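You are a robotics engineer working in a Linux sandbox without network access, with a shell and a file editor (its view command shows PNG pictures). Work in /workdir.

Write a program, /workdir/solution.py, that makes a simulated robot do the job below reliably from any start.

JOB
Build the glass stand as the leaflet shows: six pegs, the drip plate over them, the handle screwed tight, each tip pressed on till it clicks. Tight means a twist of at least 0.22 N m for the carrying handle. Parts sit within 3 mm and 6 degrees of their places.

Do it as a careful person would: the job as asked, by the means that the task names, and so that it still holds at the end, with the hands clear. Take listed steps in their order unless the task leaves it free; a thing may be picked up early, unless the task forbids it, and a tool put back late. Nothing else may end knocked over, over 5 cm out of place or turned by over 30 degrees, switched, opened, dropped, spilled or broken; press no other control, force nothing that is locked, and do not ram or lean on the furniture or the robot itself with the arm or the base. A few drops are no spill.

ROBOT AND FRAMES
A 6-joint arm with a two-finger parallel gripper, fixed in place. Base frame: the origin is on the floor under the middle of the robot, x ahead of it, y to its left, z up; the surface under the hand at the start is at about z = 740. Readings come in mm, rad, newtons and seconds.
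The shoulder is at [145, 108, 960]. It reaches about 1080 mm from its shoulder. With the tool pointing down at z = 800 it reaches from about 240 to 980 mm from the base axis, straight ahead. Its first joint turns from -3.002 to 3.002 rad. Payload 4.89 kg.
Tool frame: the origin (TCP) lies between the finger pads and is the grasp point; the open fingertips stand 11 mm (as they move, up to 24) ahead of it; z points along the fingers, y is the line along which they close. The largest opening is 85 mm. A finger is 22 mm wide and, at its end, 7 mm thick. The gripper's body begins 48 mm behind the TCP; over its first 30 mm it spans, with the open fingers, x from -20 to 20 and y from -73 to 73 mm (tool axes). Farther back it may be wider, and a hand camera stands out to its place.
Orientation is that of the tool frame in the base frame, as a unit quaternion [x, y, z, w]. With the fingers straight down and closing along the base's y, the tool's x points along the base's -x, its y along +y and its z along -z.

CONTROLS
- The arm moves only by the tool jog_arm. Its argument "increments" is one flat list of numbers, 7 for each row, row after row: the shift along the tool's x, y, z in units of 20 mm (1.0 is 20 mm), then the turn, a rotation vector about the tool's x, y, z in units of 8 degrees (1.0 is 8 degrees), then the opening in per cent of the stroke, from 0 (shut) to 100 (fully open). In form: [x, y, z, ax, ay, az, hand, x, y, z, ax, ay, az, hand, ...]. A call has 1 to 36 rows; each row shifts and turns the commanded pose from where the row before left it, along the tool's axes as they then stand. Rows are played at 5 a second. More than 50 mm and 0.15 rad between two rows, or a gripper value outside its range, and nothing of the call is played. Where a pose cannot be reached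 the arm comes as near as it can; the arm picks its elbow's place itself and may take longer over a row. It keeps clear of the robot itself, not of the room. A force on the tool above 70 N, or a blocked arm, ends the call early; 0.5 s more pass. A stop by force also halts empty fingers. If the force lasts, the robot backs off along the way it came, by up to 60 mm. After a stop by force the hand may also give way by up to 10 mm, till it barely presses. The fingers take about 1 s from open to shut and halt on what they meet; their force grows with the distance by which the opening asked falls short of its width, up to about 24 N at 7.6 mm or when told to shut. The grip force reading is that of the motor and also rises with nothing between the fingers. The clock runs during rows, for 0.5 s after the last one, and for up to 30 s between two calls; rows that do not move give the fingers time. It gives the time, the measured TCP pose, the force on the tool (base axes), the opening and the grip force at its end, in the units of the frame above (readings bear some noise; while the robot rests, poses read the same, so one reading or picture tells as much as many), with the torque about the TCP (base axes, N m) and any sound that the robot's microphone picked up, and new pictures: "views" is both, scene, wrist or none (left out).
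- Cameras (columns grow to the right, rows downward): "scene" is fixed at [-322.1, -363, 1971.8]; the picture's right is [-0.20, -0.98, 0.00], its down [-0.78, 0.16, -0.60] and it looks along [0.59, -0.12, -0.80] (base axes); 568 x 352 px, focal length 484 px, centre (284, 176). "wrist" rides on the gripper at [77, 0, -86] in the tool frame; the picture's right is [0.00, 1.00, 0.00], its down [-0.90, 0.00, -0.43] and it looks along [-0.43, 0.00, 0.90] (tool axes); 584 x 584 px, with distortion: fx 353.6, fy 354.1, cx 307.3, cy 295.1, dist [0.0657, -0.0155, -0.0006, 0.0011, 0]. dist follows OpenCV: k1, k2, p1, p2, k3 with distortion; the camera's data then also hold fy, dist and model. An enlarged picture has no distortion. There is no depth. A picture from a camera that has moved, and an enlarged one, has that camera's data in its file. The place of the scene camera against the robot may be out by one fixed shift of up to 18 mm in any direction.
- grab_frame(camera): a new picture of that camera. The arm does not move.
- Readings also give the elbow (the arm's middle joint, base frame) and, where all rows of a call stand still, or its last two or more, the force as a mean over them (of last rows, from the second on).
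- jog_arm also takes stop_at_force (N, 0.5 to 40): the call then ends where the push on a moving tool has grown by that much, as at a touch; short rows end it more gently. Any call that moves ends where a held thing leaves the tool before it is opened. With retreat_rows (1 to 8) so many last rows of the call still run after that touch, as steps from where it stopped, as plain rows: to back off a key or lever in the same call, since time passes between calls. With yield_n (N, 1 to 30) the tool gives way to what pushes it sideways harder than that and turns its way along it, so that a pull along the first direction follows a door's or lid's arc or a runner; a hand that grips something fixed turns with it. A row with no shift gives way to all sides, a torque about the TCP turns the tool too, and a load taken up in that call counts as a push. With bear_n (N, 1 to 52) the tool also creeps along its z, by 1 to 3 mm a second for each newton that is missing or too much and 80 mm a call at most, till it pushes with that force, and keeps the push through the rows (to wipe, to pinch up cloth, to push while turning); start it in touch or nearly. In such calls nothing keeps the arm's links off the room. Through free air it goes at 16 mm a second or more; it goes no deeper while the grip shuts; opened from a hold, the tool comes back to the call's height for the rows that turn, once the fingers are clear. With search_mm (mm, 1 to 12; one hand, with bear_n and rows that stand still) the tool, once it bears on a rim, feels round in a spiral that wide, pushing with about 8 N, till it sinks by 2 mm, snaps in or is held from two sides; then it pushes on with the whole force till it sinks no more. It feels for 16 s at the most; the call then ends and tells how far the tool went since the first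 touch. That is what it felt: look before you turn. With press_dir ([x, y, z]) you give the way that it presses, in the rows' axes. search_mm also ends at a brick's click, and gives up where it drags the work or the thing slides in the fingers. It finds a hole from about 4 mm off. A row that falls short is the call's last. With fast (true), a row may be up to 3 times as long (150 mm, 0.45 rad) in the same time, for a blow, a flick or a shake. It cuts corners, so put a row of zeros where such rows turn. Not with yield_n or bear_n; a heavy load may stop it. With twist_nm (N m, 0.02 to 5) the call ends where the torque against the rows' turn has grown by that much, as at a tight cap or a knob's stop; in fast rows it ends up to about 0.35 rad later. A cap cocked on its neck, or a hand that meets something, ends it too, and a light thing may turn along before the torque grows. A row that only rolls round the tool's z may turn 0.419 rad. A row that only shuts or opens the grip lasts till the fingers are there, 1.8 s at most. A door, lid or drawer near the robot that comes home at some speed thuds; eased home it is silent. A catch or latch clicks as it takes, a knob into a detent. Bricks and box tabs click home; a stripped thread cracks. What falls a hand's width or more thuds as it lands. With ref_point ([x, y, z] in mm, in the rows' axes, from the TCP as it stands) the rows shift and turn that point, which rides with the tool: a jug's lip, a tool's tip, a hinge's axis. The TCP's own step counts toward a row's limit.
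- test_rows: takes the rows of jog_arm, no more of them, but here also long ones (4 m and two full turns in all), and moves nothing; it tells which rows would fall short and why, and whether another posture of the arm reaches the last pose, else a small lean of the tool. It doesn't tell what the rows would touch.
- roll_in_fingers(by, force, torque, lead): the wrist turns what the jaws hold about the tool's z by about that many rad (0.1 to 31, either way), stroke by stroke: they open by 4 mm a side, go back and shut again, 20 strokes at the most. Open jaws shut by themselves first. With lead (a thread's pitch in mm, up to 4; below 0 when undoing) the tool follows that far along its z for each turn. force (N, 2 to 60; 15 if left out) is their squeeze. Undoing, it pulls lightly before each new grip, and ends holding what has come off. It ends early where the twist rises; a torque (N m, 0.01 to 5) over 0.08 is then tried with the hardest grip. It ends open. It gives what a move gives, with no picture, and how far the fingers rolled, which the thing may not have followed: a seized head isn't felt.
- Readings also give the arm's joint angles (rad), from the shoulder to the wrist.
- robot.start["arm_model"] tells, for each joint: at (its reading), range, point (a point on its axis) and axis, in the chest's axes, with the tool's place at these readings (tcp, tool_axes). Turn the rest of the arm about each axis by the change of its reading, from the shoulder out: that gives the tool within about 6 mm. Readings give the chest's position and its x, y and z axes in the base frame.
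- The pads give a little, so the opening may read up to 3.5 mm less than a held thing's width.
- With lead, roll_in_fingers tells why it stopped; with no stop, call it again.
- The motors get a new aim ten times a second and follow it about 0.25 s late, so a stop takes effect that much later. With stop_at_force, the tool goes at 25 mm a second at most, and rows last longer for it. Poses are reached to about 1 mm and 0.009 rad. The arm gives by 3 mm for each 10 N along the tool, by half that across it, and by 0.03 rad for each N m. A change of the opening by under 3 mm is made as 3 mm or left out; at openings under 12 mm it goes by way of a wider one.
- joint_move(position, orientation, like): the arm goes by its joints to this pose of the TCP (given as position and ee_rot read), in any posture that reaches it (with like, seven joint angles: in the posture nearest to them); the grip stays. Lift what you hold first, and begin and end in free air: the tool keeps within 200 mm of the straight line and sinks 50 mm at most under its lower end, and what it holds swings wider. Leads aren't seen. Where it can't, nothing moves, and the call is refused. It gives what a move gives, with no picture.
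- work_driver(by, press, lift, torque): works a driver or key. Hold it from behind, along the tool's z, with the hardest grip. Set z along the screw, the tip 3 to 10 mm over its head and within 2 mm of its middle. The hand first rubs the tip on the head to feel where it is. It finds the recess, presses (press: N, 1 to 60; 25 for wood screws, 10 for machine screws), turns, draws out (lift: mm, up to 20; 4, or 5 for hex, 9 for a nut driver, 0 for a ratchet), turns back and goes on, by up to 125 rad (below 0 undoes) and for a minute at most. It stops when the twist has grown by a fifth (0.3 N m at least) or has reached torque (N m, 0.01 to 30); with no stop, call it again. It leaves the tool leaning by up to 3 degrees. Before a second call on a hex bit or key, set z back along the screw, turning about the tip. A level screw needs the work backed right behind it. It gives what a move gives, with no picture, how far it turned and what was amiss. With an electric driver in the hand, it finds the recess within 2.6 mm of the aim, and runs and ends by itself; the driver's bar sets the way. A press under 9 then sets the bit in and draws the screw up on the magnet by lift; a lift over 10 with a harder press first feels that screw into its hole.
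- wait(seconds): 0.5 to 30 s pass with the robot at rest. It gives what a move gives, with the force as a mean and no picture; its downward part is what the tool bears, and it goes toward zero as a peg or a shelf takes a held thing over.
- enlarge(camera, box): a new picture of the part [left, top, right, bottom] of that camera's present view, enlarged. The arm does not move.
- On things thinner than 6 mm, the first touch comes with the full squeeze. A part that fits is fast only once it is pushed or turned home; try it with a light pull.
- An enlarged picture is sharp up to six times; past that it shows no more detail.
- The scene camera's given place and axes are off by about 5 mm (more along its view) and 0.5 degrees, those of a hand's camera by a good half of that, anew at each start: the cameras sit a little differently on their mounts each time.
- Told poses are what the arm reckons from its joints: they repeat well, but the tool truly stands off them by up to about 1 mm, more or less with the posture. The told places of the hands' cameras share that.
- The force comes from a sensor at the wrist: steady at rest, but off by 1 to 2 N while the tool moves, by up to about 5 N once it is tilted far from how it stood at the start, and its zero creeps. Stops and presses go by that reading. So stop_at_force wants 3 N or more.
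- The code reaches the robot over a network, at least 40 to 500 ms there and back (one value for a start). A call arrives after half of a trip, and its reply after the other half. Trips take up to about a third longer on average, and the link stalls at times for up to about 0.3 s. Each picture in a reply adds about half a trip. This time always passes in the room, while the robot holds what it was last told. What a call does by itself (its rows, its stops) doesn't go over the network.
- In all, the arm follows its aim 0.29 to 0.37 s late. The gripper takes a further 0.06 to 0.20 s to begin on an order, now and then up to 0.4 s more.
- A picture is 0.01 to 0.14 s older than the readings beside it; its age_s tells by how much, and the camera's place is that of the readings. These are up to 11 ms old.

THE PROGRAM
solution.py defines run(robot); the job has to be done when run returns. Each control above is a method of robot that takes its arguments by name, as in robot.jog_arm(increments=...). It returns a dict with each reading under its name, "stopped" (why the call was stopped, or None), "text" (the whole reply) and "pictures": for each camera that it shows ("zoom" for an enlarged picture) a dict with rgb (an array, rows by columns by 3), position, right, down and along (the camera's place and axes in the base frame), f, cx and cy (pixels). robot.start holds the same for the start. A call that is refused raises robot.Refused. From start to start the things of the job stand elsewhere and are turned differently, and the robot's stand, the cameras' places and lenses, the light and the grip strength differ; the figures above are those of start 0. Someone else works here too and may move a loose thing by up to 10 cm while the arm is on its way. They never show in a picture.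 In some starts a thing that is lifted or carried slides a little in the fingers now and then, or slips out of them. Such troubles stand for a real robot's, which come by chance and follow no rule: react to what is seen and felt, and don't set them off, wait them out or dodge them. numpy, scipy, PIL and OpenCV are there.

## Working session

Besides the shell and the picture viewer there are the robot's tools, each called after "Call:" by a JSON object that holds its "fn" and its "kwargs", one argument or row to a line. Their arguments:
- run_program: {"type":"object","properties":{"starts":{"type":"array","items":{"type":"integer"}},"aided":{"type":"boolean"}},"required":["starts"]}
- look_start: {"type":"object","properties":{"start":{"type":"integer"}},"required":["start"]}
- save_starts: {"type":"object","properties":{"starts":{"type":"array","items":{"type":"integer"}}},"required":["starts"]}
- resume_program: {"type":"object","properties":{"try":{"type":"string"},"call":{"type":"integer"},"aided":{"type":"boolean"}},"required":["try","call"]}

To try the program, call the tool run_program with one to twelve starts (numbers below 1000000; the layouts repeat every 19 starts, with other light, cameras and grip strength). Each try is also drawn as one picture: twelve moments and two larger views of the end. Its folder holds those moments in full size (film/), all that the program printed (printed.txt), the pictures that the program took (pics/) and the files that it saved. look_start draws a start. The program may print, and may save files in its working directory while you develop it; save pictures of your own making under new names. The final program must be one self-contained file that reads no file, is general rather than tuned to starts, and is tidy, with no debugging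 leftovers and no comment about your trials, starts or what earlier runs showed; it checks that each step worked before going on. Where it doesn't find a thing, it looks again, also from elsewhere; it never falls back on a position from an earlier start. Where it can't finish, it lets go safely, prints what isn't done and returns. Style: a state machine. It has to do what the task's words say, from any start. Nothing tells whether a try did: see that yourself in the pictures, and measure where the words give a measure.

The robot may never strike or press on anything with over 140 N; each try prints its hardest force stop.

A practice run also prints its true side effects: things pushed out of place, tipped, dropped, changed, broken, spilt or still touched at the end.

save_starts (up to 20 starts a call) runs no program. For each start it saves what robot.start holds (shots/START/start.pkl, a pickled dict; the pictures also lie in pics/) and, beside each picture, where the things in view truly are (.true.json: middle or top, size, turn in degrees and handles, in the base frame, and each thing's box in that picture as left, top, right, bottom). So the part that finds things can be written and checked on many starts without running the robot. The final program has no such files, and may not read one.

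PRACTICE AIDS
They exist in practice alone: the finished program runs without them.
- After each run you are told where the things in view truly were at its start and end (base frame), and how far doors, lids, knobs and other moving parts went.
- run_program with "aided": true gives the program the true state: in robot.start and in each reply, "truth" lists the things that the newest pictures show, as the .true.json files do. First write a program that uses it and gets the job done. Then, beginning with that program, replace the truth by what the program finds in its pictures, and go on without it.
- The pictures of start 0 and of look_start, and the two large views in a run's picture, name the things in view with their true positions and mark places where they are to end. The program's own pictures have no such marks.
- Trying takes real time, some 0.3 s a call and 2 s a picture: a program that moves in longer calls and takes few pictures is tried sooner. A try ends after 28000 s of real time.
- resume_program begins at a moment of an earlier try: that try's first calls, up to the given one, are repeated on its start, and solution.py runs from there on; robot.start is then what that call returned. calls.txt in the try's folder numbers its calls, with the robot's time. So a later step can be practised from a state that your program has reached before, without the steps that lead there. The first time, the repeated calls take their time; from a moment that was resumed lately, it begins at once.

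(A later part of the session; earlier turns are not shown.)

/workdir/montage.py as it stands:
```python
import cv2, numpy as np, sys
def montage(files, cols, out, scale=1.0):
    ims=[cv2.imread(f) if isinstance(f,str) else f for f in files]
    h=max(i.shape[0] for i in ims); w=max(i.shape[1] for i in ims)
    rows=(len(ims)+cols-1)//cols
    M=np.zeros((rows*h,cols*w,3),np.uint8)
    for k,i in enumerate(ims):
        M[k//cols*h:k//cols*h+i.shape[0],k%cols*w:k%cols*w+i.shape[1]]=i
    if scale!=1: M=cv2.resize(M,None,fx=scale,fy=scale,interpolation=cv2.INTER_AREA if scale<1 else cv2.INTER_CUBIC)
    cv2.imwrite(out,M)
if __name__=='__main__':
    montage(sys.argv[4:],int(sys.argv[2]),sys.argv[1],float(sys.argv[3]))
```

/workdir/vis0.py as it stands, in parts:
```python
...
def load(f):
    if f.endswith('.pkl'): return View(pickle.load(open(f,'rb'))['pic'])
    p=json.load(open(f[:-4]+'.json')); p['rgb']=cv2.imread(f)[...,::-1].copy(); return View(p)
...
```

View /workdir/m2.png

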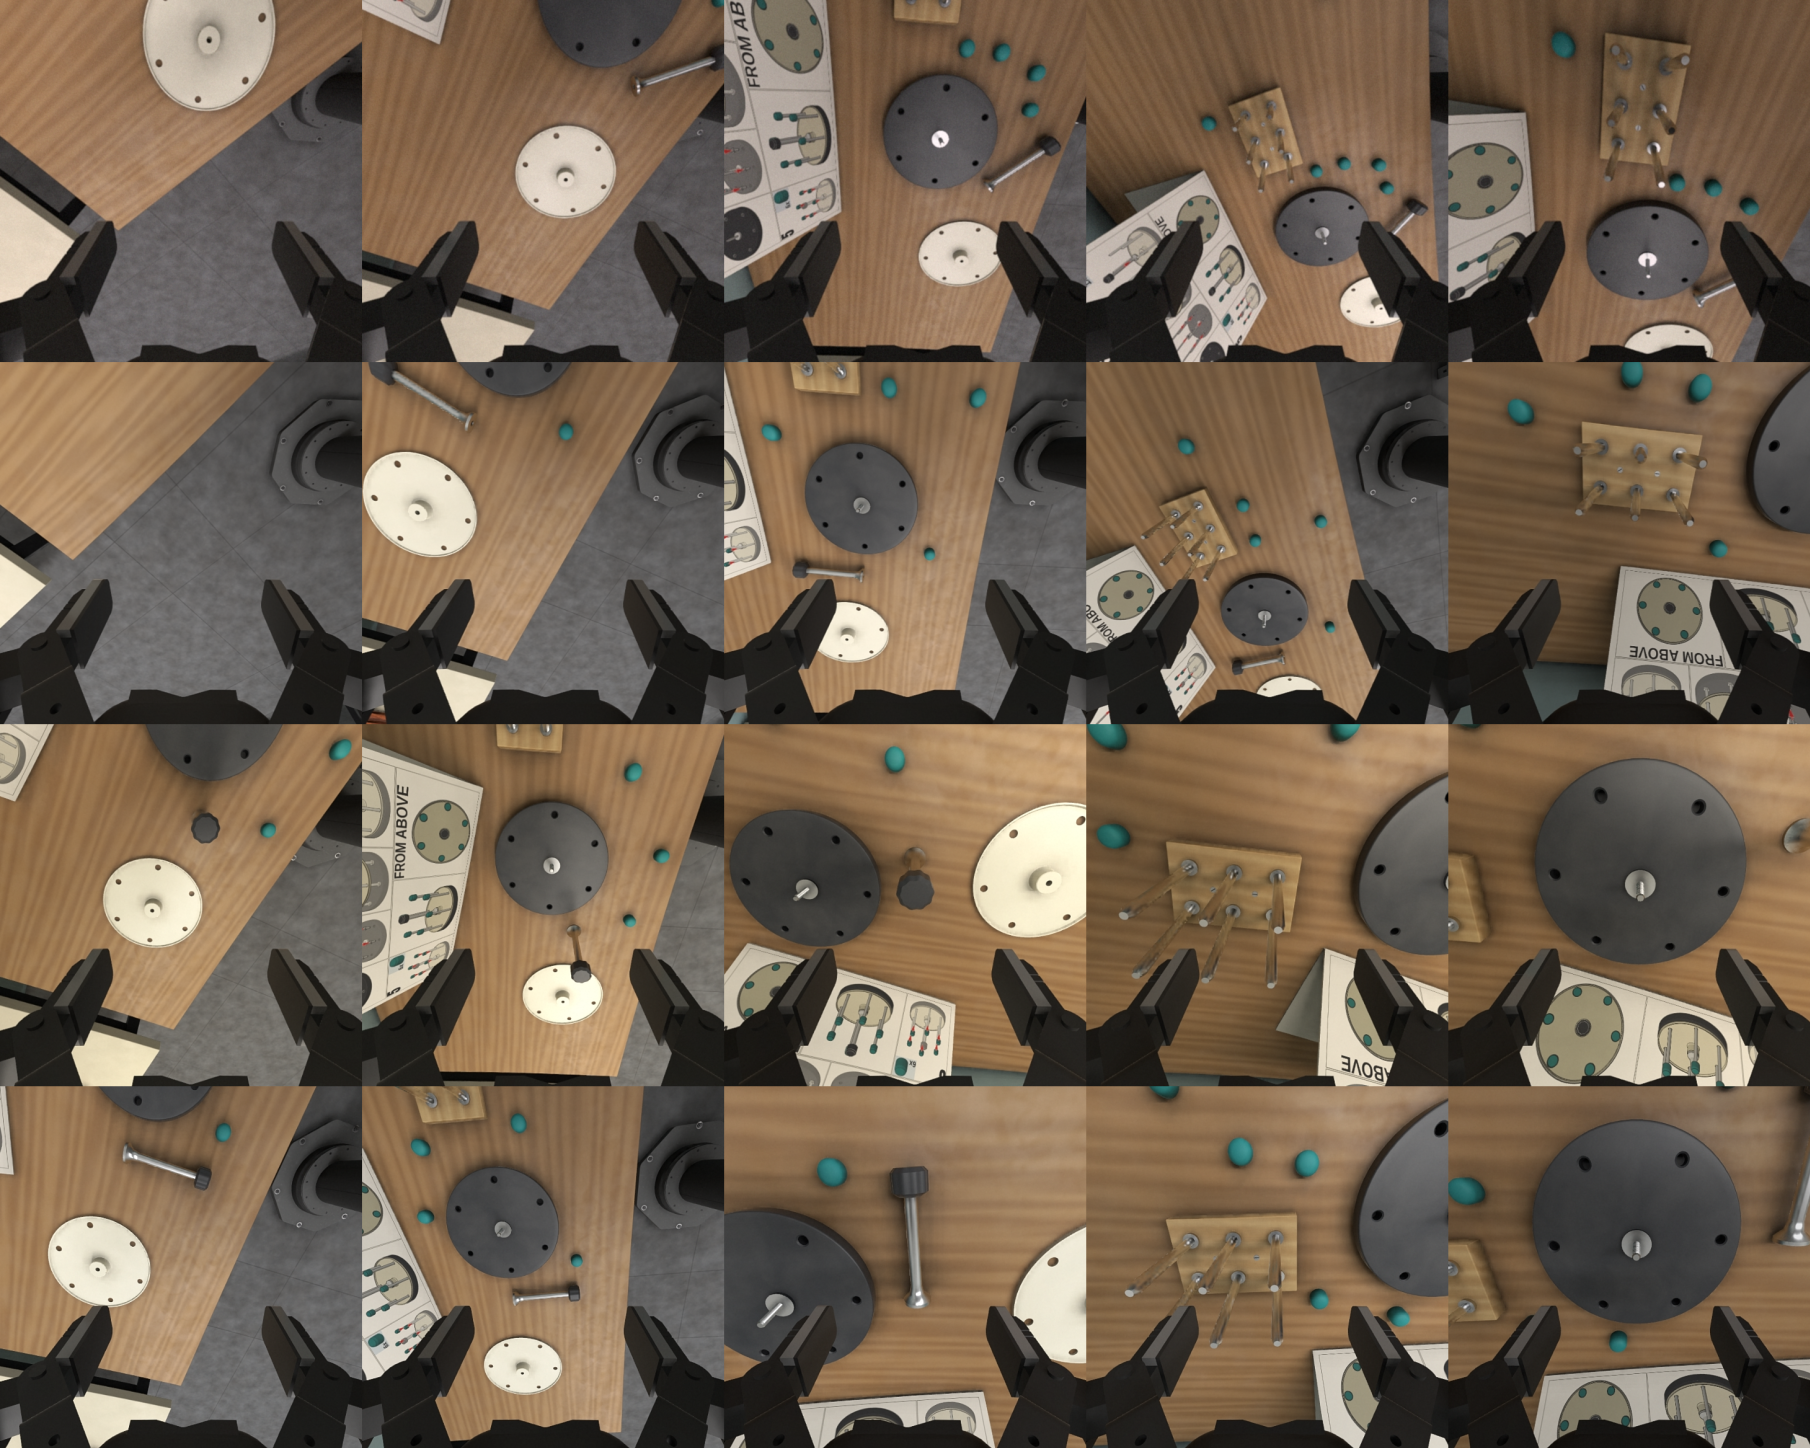

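```bash
cd /workdir
mkdir -p src; cat > src/a_head.py <<'E'
"""Builds the glass stand: six pegs, the drip plate, the handle, six tips.

Lengths are in mm, angles in rad, and places in the robot's base frame.
"""
import math
from dataclasses import dataclass

import cv2
import numpy as np
from scipy import ndimage
from scipy.optimize import least_squares
from scipy.spatial.transform import Rotation

UP = np.array([0.0, 0.0, 1.0])
NOMINAL_TABLE = 740.0

# The kit.
BASE_RADIUS, BASE_HEIGHT, HOLE_CIRCLE, STUD_HEIGHT = 110.0, 22.0, 90.0, 62.0
PEG_LENGTH, PEG_FOOT, PEG_SPIGOT, PEG_RADIUS = 137.0, 5.0, 17.0, 5.0
PEG_TOP = PEG_FOOT + PEG_LENGTH
PLATE_RADIUS, PLATE_HEIGHT, PLATE_SEAT, HUB_RADIUS = 108.0, 24.0, 26.0, 18.0
HANDLE_LENGTH, KNOB_MIDDLE, KNOB_RADIUS, SHAFT_RADIUS = 151.0, 138.0, 18.0, 7.0
HANDLE_SEAT = PLATE_SEAT + PLATE_HEIGHT
TIP_RADIUS, TIP_HEIGHT, TIP_SEAT = 12.5, 21.0, 127.5


# ---------------------------------------------------------------- geometry

def heading(angle):
    return np.array([math.cos(angle), math.sin(angle), 0.0])


def bearing(vector):
    return math.atan2(vector[1], vector[0])


def wrap(angle, period=2 * math.pi):
    return (angle + period / 2) % period - period / 2


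def at_height(point, z):
    return np.array([point[0], point[1], z], float)


def apart(a, b):
    """The horizontal distance between two places."""
    return math.hypot(a[0] - b[0], a[1] - b[1])


def unit(vector):
    return np.asarray(vector, float) / np.linalg.norm(vector)


def turn(vector):
    return Rotation.from_rotvec(np.array(vector, float)).as_matrix()


def turn_of(matrix):
    return Rotation.from_matrix(matrix).as_rotvec()


@dataclass
class Pose:
    """A frame: its origin p and its axes, the columns of R."""
    p: np.ndarray
    R: np.ndarray

    @staticmethod
    def upright(point, yaw=0.0):
        return Pose(np.array(point, float), turn(UP * yaw))

    @staticmethod
    def along(point, axis):
        """A frame whose z is the given axis and whose y is level."""
        z = unit(axis)
        y = np.cross(UP, z)
        y = unit(y) if np.linalg.norm(y) > 1e-6 else np.array([0.0, 1.0, 0.0])
        return Pose(np.array(point, float), np.column_stack([np.cross(y, z), y, z]))

    @property
    def axis(self):
        return self.R[:, 2]

    @property
    def lean(self):
        return math.acos(np.clip(self.R[2, 2], -1, 1))

    def at(self, height):
        return self.p + self.axis * height

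    def apply(self, points):
        return np.asarray(points, float) @ self.R.T + self.p

    def inverse(self):
        return Pose(-self.p @ self.R, self.R.T)

    def __matmul__(self, other):
        return Pose(self.apply(other.p), self.R @ other.R)

    def nudged(self, change, pivot=(0, 0, 0)):
        """Shifted by change[:3] and turned about a pivot by change[3:], in its own axes."""
        spin = turn(change[3:])
        return self @ Pose(change[:3] + pivot - spin @ pivot, spin)


def ring(radius, height, centre=(0, 0), count=36):
    angles = np.linspace(0, 2 * math.pi, count, endpoint=False)
    return np.column_stack([centre[0] + radius * np.cos(angles),
                            centre[1] + radius * np.sin(angles), np.full(count, float(height))])


def lathe(*profile):
    """The points of a round body from its (radius, height) profile."""
    return np.vstack([ring(radius, height) for radius, height in profile])


HOLES = ring(HOLE_CIRCLE, 0, count=6)
E
cat > src/b_view.py <<'E'


# ---------------------------------------------------------------- pictures

class View:
    """A picture with its camera, and maps of what its pixels look like."""

    def __init__(self, picture, mount=None, hidden=()):
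        axes = np.array([picture["right"], picture["down"], picture["along"]], float).T
        u, _, vt = np.linalg.svd(axes)
        self.told = Pose(np.array(picture["position"], float), u @ vt)
        self.remount(np.zeros(6) if mount is None else mount)
        self.focal = np.array([picture["f"], picture.get("fy", picture["f"])], float)
        self.centre = np.array([picture["cx"], picture["cy"]], float) - 0.5
        self.dist = np.array(picture.get("dist", np.zeros(5)), float)

        rgb = cv2.GaussianBlur(np.asarray(picture["rgb"], np.float32), (0, 0), 0.7) + 6
        red, green, blue = np.moveaxis(rgb, 2, 0)
        self.free = np.ones(red.shape, np.uint8)
        for body in hidden:
            self.hide(body)
        warm, cool, light = np.log(red / blue), np.log(green / red), rgb.mean(2)
        wood = (warm > 0.4) & (cool > -0.55) & (light > 45) & (self.free > 0)
        if wood.sum() < 2000:
            wood = (warm >= np.percentile(warm, 99))
        light = light / np.median(light[wood])
        pale = np.median(warm[wood]) - warm
        cool = cool - np.median(cool[wood])
        foreign = np.clip((pale - 0.22) / 0.25, 0, 1)
        teal = np.clip((cool - 0.62) / 0.3, 0, 1)
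        self.maps = {
            "light": light,
            "pale": pale * np.minimum(light, 1),
            "green": (green - red) / np.median(red[wood] - green[wood] + 8),
            "foreign": foreign,
            "teal": teal,
            "dark": foreign * (1 - teal) * np.clip((1.0 - light) / 0.2, 0, 1),
            "white": foreign * np.clip((light - 1.15) / 0.2, 0, 1),
            "grey": foreign * (1 - teal),
        }

    def remount(self, mount):
        self.camera = self.told.nudged(mount)

    def hide(self, body):
        """Marks the pixels that a convex body covers as unusable."""
        local = self.camera.inverse().apply(body)
        local[:, 2] = np.maximum(local[:, 2], 5)
        pixels = local[:, :2] / local[:, 2:] * self.focal + self.centre
        cv2.fillConvexPoly(self.free, cv2.convexHull(np.rint(pixels).astype(np.int32)), 0)

    def project(self, points):
        local = (np.asarray(points, float) - self.camera.p) @ self.camera.R
        depth = np.maximum(local[..., 2], 1e-3)
        x, y = local[..., 0] / depth, local[..., 1] / depth
        k1, k2, p1, p2, k3 = self.dist
        r2 = np.minimum(x * x + y * y, 2.0)
        gain = 1 + r2 * (k1 + r2 * (k2 + r2 * k3))
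        return np.stack([x * gain + 2 * p1 * x * y + p2 * (r2 + 2 * x * x),
                         y * gain + p1 * (r2 + 2 * y * y) + 2 * p2 * x * y], -1) * self.focal + self.centre

    def read(self, name, pixels):
        """A map's values at these pixels, and which of them can be seen."""
        where = [np.clip(pixels[..., 1], -9, 9999), np.clip(pixels[..., 0], -9, 9999)]
        return (ndimage.map_coordinates(self.maps[name], where, order=1, mode="nearest"),
                ndimage.map_coordinates(self.free, where, order=0, mode="constant") > 0)

    def sample(self, name, points):
        return self.read(name, self.project(points))


def share(views, name, points):
    """The mean of a map over those of the points that are seen, or nan if few are."""
    values, seen = (np.concatenate(part) for part in zip(*(view.sample(name, points) for view in views)))
    return float(values[seen].mean()) if seen.sum() >= 0.3 * len(points) else math.nan


@dataclass
class Piece:
    """A convex piece of a part, and the map that falls (+1), rises (-1) or just changes (0) at its outline."""
    points: np.ndarray
    feature: str
    sense: int
    count: int = 32


def outline(view, pose, pieces):
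    """For each piece, points on its visible outline (in the part's frame) and their outward directions."""
    hulls = []
    for piece in pieces:
        pixels = view.project(pose.apply(piece.points)).astype(np.float32)
        order = cv2.convexHull(pixels, returnPoints=False).ravel()
        hulls.append((pixels[order], piece.points[order]))
    for piece, (pixels, points) in zip(pieces, hulls):
        if len(pixels) < 3:
            continue
        sides = np.roll(pixels, -1, 0) - pixels
        lengths = np.linalg.norm(sides, axis=1) + 1e-9
        ends = np.cumsum(lengths)
        stops = (np.arange(piece.count) + 0.5) * ends[-1] / piece.count
        side = np.searchsorted(ends, stops)
        part = (1 - (ends[side] - stops) / lengths[side])[:, None]
        local = points[side] * (1 - part) + np.roll(points, -1, 0)[side] * part
        normals = sides[side, ::-1] * [1, -1] / lengths[side, None]
        spots = view.project(pose.apply(local))
        bare = np.ones(piece.count, bool)
        for other, _ in hulls:
            if other is not pixels and len(other) >= 3 and not encloses(other, pixels):
                bare &= [cv2.pointPolygonTest(other, tuple(spot), True) < -1.5 for spot in spots]
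        yield piece, local[bare], spots[bare], normals[bare]


def encloses(outer, inner):
    return all(cv2.pointPolygonTest(outer, (float(u), float(v)), False) > 0 for u, v in inner[::3])


def find_edges(view, piece, spots, normals, span):
    """Along each normal: the offset of the best edge within span pixels, its strength, and whether it is seen."""
    offsets = np.arange(-span - 1.5, span + 1.51, 0.5)
    pixels = spots[:, None] + offsets[None, :, None] * normals[:, None]
    slope = 0
    for name in piece.feature.split("+"):
        values, seen = view.read(name, pixels)
        fall = (values[:, :-4] - values[:, 4:]) / 2
        slope = slope + (fall * piece.sense if piece.sense else np.abs(fall))
    offsets = offsets[2:-2]
    best = 1 + np.argmax((slope * np.exp(-0.5 * (offsets / (1.2 * span)) ** 2))[:, 1:-1], axis=1)
    before, peak, after = (slope[np.arange(len(best)), best + k] for k in (-1, 0, 1))
    shift = 0.25 * (before - after) / np.minimum(before - 2 * peak + after, -1e-6)
    return offsets[best] + np.clip(shift, -0.5, 0.5), peak, seen.all(axis=1)


def fit_part(views, pieces, guess, doubt, pivot=(0, 0, 0), spans=(8, 5, 3, 2)):
    """Lays a part's outline on the edges in the views.

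    doubt says how far the guess may be off along and about each of its own axes.
    Returns the pose and the share of the outline in view that lies on edges.
    """
    doubt, pivot = np.array(doubt, float), np.array(pivot, float)
    loose = doubt > 0

    def posed(x):
        change = np.zeros(6)
        change[loose] = x * doubt[loose]
        return guess.nudged(change, pivot)

    def misses(x, edges):
        pose = posed(x)
        return np.concatenate([((view.project(pose.apply(local)) - marks) * normals).sum(1)
                               for view, local, marks, normals, _ in edges])

    x = np.zeros(loose.sum())
    for span in spans:
        edges = []
        for view in views:
            found = []
            for piece, local, spots, normals in outline(view, posed(x), pieces):
                offset, strength, seen = find_edges(view, piece, spots, normals, span)
                found.append([a[seen] for a in (local, spots + offset[:, None] * normals, normals, strength)])
            if found:
                edges.append((view, *(np.concatenate(column) for column in zip(*found))))
        if sum(len(edge[1]) for edge in edges) < 12:
            return guess, 0.0
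        weight = np.clip(np.concatenate([edge[4] for edge in edges]) / 0.06, 0, 1)
        scale = max(0.6, span / 4)

        def cost(x):
            miss = misses(x, edges) / scale
            return np.concatenate([weight * miss / (1 + miss ** 2) ** 0.4, x])

        x = least_squares(cost, x, max_nfev=15).x
    return posed(x), float(np.mean((np.abs(misses(x, edges)) < 1.2) & (weight > 0.4)))


BASE_SHAPE = [Piece(ring(BASE_RADIUS, BASE_HEIGHT - 1, count=120), "pale", 1, 120)] + [
    Piece(ring(6.4, BASE_HEIGHT, hole), "light", -1, 16) for hole in HOLES]
PLATE_SHAPE = [Piece(ring(6.2, 3, hole), "light", -1, 20) for hole in HOLES] + [
    Piece(ring(4.5, PLATE_HEIGHT), "light", -1, 16)]
COLLAR = lathe((9, PEG_SPIGOT), (9, PEG_SPIGOT + 4))
PEG_SHAFT = lathe((PEG_RADIUS, PEG_SPIGOT + 4), (PEG_RADIUS, PEG_LENGTH - 8), (2.8, PEG_LENGTH))
PEG_SHAPE = [Piece(COLLAR, "pale+light", 0, 36), Piece(PEG_SHAFT, "pale+light", 0, 36),
             Piece(ring(2.8, PEG_LENGTH), "pale+light", 0, 20)]
KNOB = lathe((15, 125), (KNOB_RADIUS, 129), (KNOB_RADIUS, 146), (14.5, HANDLE_LENGTH))
HANDLE_SHAPE = [Piece(lathe((16, 0), (16, 4), (SHAFT_RADIUS, 16)), "pale+light", 0, 32),
                Piece(lathe((SHAFT_RADIUS, 16), (SHAFT_RADIUS, 125)), "pale+light", 0, 48),
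                Piece(KNOB, "pale+light", 0, 40)]
TIP_BODY = lathe((11.5, 0), (TIP_RADIUS, 1), (TIP_RADIUS, 15), (11.3, 18.5), (8, TIP_HEIGHT))
TIP_SHAPE = [Piece(TIP_BODY, "teal", 1, 48)]
E
cat > dev.py <<'E'
import sys,glob,pickle,json,math,os,time
import numpy as np, cv2
from montage import montage
np.set_printoptions(suppress=True,precision=2,linewidth=200)
for f in sorted(glob.glob('/workdir/src/[a-y]_*.py')): exec(compile(open(f).read(),f,'exec'))
RUNS=sorted(glob.glob('/workdir/runs/01[01]_start*'))
def raw(d,n): return pickle.load(open(f'{d}/{n}.pkl','rb'))
def lv(d,n,mount=None,w=85):
    r=raw(d,n); tool=Pose(r['p'],r['R'])
    hid=[tool.apply(b) for b in hand_cover(w)] if 'hand_cover' in globals() and 'dist' in r['pic'] else []
    v=View(r['pic'],mount,hid); v.rgb=r['pic']['rgb']; v.tool=tool; v.truth=r['truth']; return v
def th(v,name): return [t for t in v.truth if t['name']==name]
def draw(v,pose,pieces,size=300,pad=12,free=False):
    pts=np.vstack([s for _,_,s,_ in outline(v,pose,pieces)]); lo=pts.min(0)-pad; hi=pts.max(0)+pad; c=(lo+hi)/2; h=(hi-lo).max()/2; k=size/(2*h)
    M=np.array([[k,0,size/2-k*c[0]],[0,k,size/2-k*c[1]]])
    src=v.rgb[...,::-1].copy()
    if free: src[v.free==0,2]=160
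    im=cv2.warpAffine(src,M,(size,size),flags=cv2.INTER_CUBIC)
    for p in pts: cv2.circle(im,tuple(np.rint((p-c)*k+size/2).astype(int)),1,(0,0,255),-1)
    return im
E
cat > t1.py <<'E'
from dev import *
ims=[]
U=Pose.upright
for d in RUNS[:3]:
    v=lv(d,'cal1'); t=th(v,'glass stand base')[0]
    p,q=fit_part([v],BASE_SHAPE,U(at_height(t['centre'],740),math.radians(t['yaw'])),[5,5,5,.02,.02,.05]); print('base',p.p,q); ims.append(draw(v,p,BASE_SHAPE[1:2]))
    v=lv(d,'plate'); t=th(v,'drip plate')[0]
    p,q=fit_part([v],PLATE_SHAPE,U(at_height(t['centre'],740),math.radians(t['yaw'])),[5,5,5,.02,.02,.05]); print('plate',p.p,q); ims.append(draw(v,p,PLATE_SHAPE[1:2]))
    v=lv(d,'peg0'); t=th(v,'chrome peg')[0]
    p,q=fit_part([v],PEG_SHAPE,U(at_height(t['centre'],745)),[3,3,2,.005,.005,0]); print('peg',p.p,q); ims.append(draw(v,p,PEG_SHAPE)); ims.append(draw(v,p,PEG_SHAPE[2:]))
    v=lv(d,'tip'); t=min(th(v,'peg tip'),key=lambda t:np.linalg.norm(t['centre'][:2]))
    p,q=fit_part([v],TIP_SHAPE,U(at_height(t['centre'],740)),[3,3,2,0,0,0]); print('tip',p.p,q); ims.append(draw(v,p,TIP_SHAPE))
v=lv('runs/009_start2','tover1'); g=v.tool@Pose(np.array([0,0,27.]),np.diag([1,-1,-1.]))
p,q=fit_part([v],TIP_SHAPE,g,[3,3,2,0,0,0]); print((v.tool.inverse()@p).p,q); ims.append(draw(v,p,TIP_SHAPE))
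v=lv('runs/005_start2','over0'); g=v.tool@Pose(np.array([0,0,123.]),np.diag([1,-1,-1.]))
p,q=fit_part([v],PEG_SHAPE,g,[3,3,2,.01,.01,0]); print((v.tool.inverse()@p).p,q); ims.append(draw(v,p,PEG_SHAPE))
v=lv('runs/007_start2','hheld2'); g=v.tool@Pose(np.array([0,0,145.]),np.diag([1,-1,-1.]))
p,q=fit_part([v],HANDLE_SHAPE,g,[3,3,2,.01,.01,0]); print((v.tool.inverse()@p).p,q); ims.append(draw(v,p,HANDLE_SHAPE))
v=lv('runs/007_start2','hpre'); a=-heading(math.radians(156))*.995+UP*.1; g=Pose.along(np.array([457,-274,752.])-a*75,a)
p,q=fit_part([v],HANDLE_SHAPE,g,[3,3,3,.1,.1,0],pivot=(0,0,75),spans=(12,8,5,3,2)); print(p.at(75.5),p.lean,q); ims.append(draw(v,p,HANDLE_SHAPE[:1]));ims.append(draw(v,p,HANDLE_SHAPE[2:]))
montage(ims,5,'m1.png')
E
python3 t1.py
```

```text
base [ 566.9  -465.36  741.71] 0.7962962962962963
plate [ 730.67 -201.7   743.33] 1.0
peg [ 436.86 -624.89  745.05] 0.9
tip [ 328.22 -415.62  736.78] 0.5625
base [ 494.72 -539.54  736.04] 0.7962962962962963
plate [ 792.94 -271.1   737.82] 1.0
peg [ 364.28 -699.11  742.99] 0.92
tip [ 452.93 -376.42  737.89] 0.4791666666666667
base [ 530.23 -433.57  739.71] 0.7916666666666666
plate [ 761.4  -220.31  740.89] 1.0
peg [ 400.32 -593.18  744.48] 0.9
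tip [ 253.82 -412.31  737.72] 0.4791666666666667
[-5.31  0.03 37.12] 0.6458333333333334
[  1.33  -0.77 122.72] 0.8113207547169812
[  1.39   0.49 145.86] 0.6875
[ 455.8  -273.43  753.6 ] 1.4725018621964265 0.6732673267326733
```

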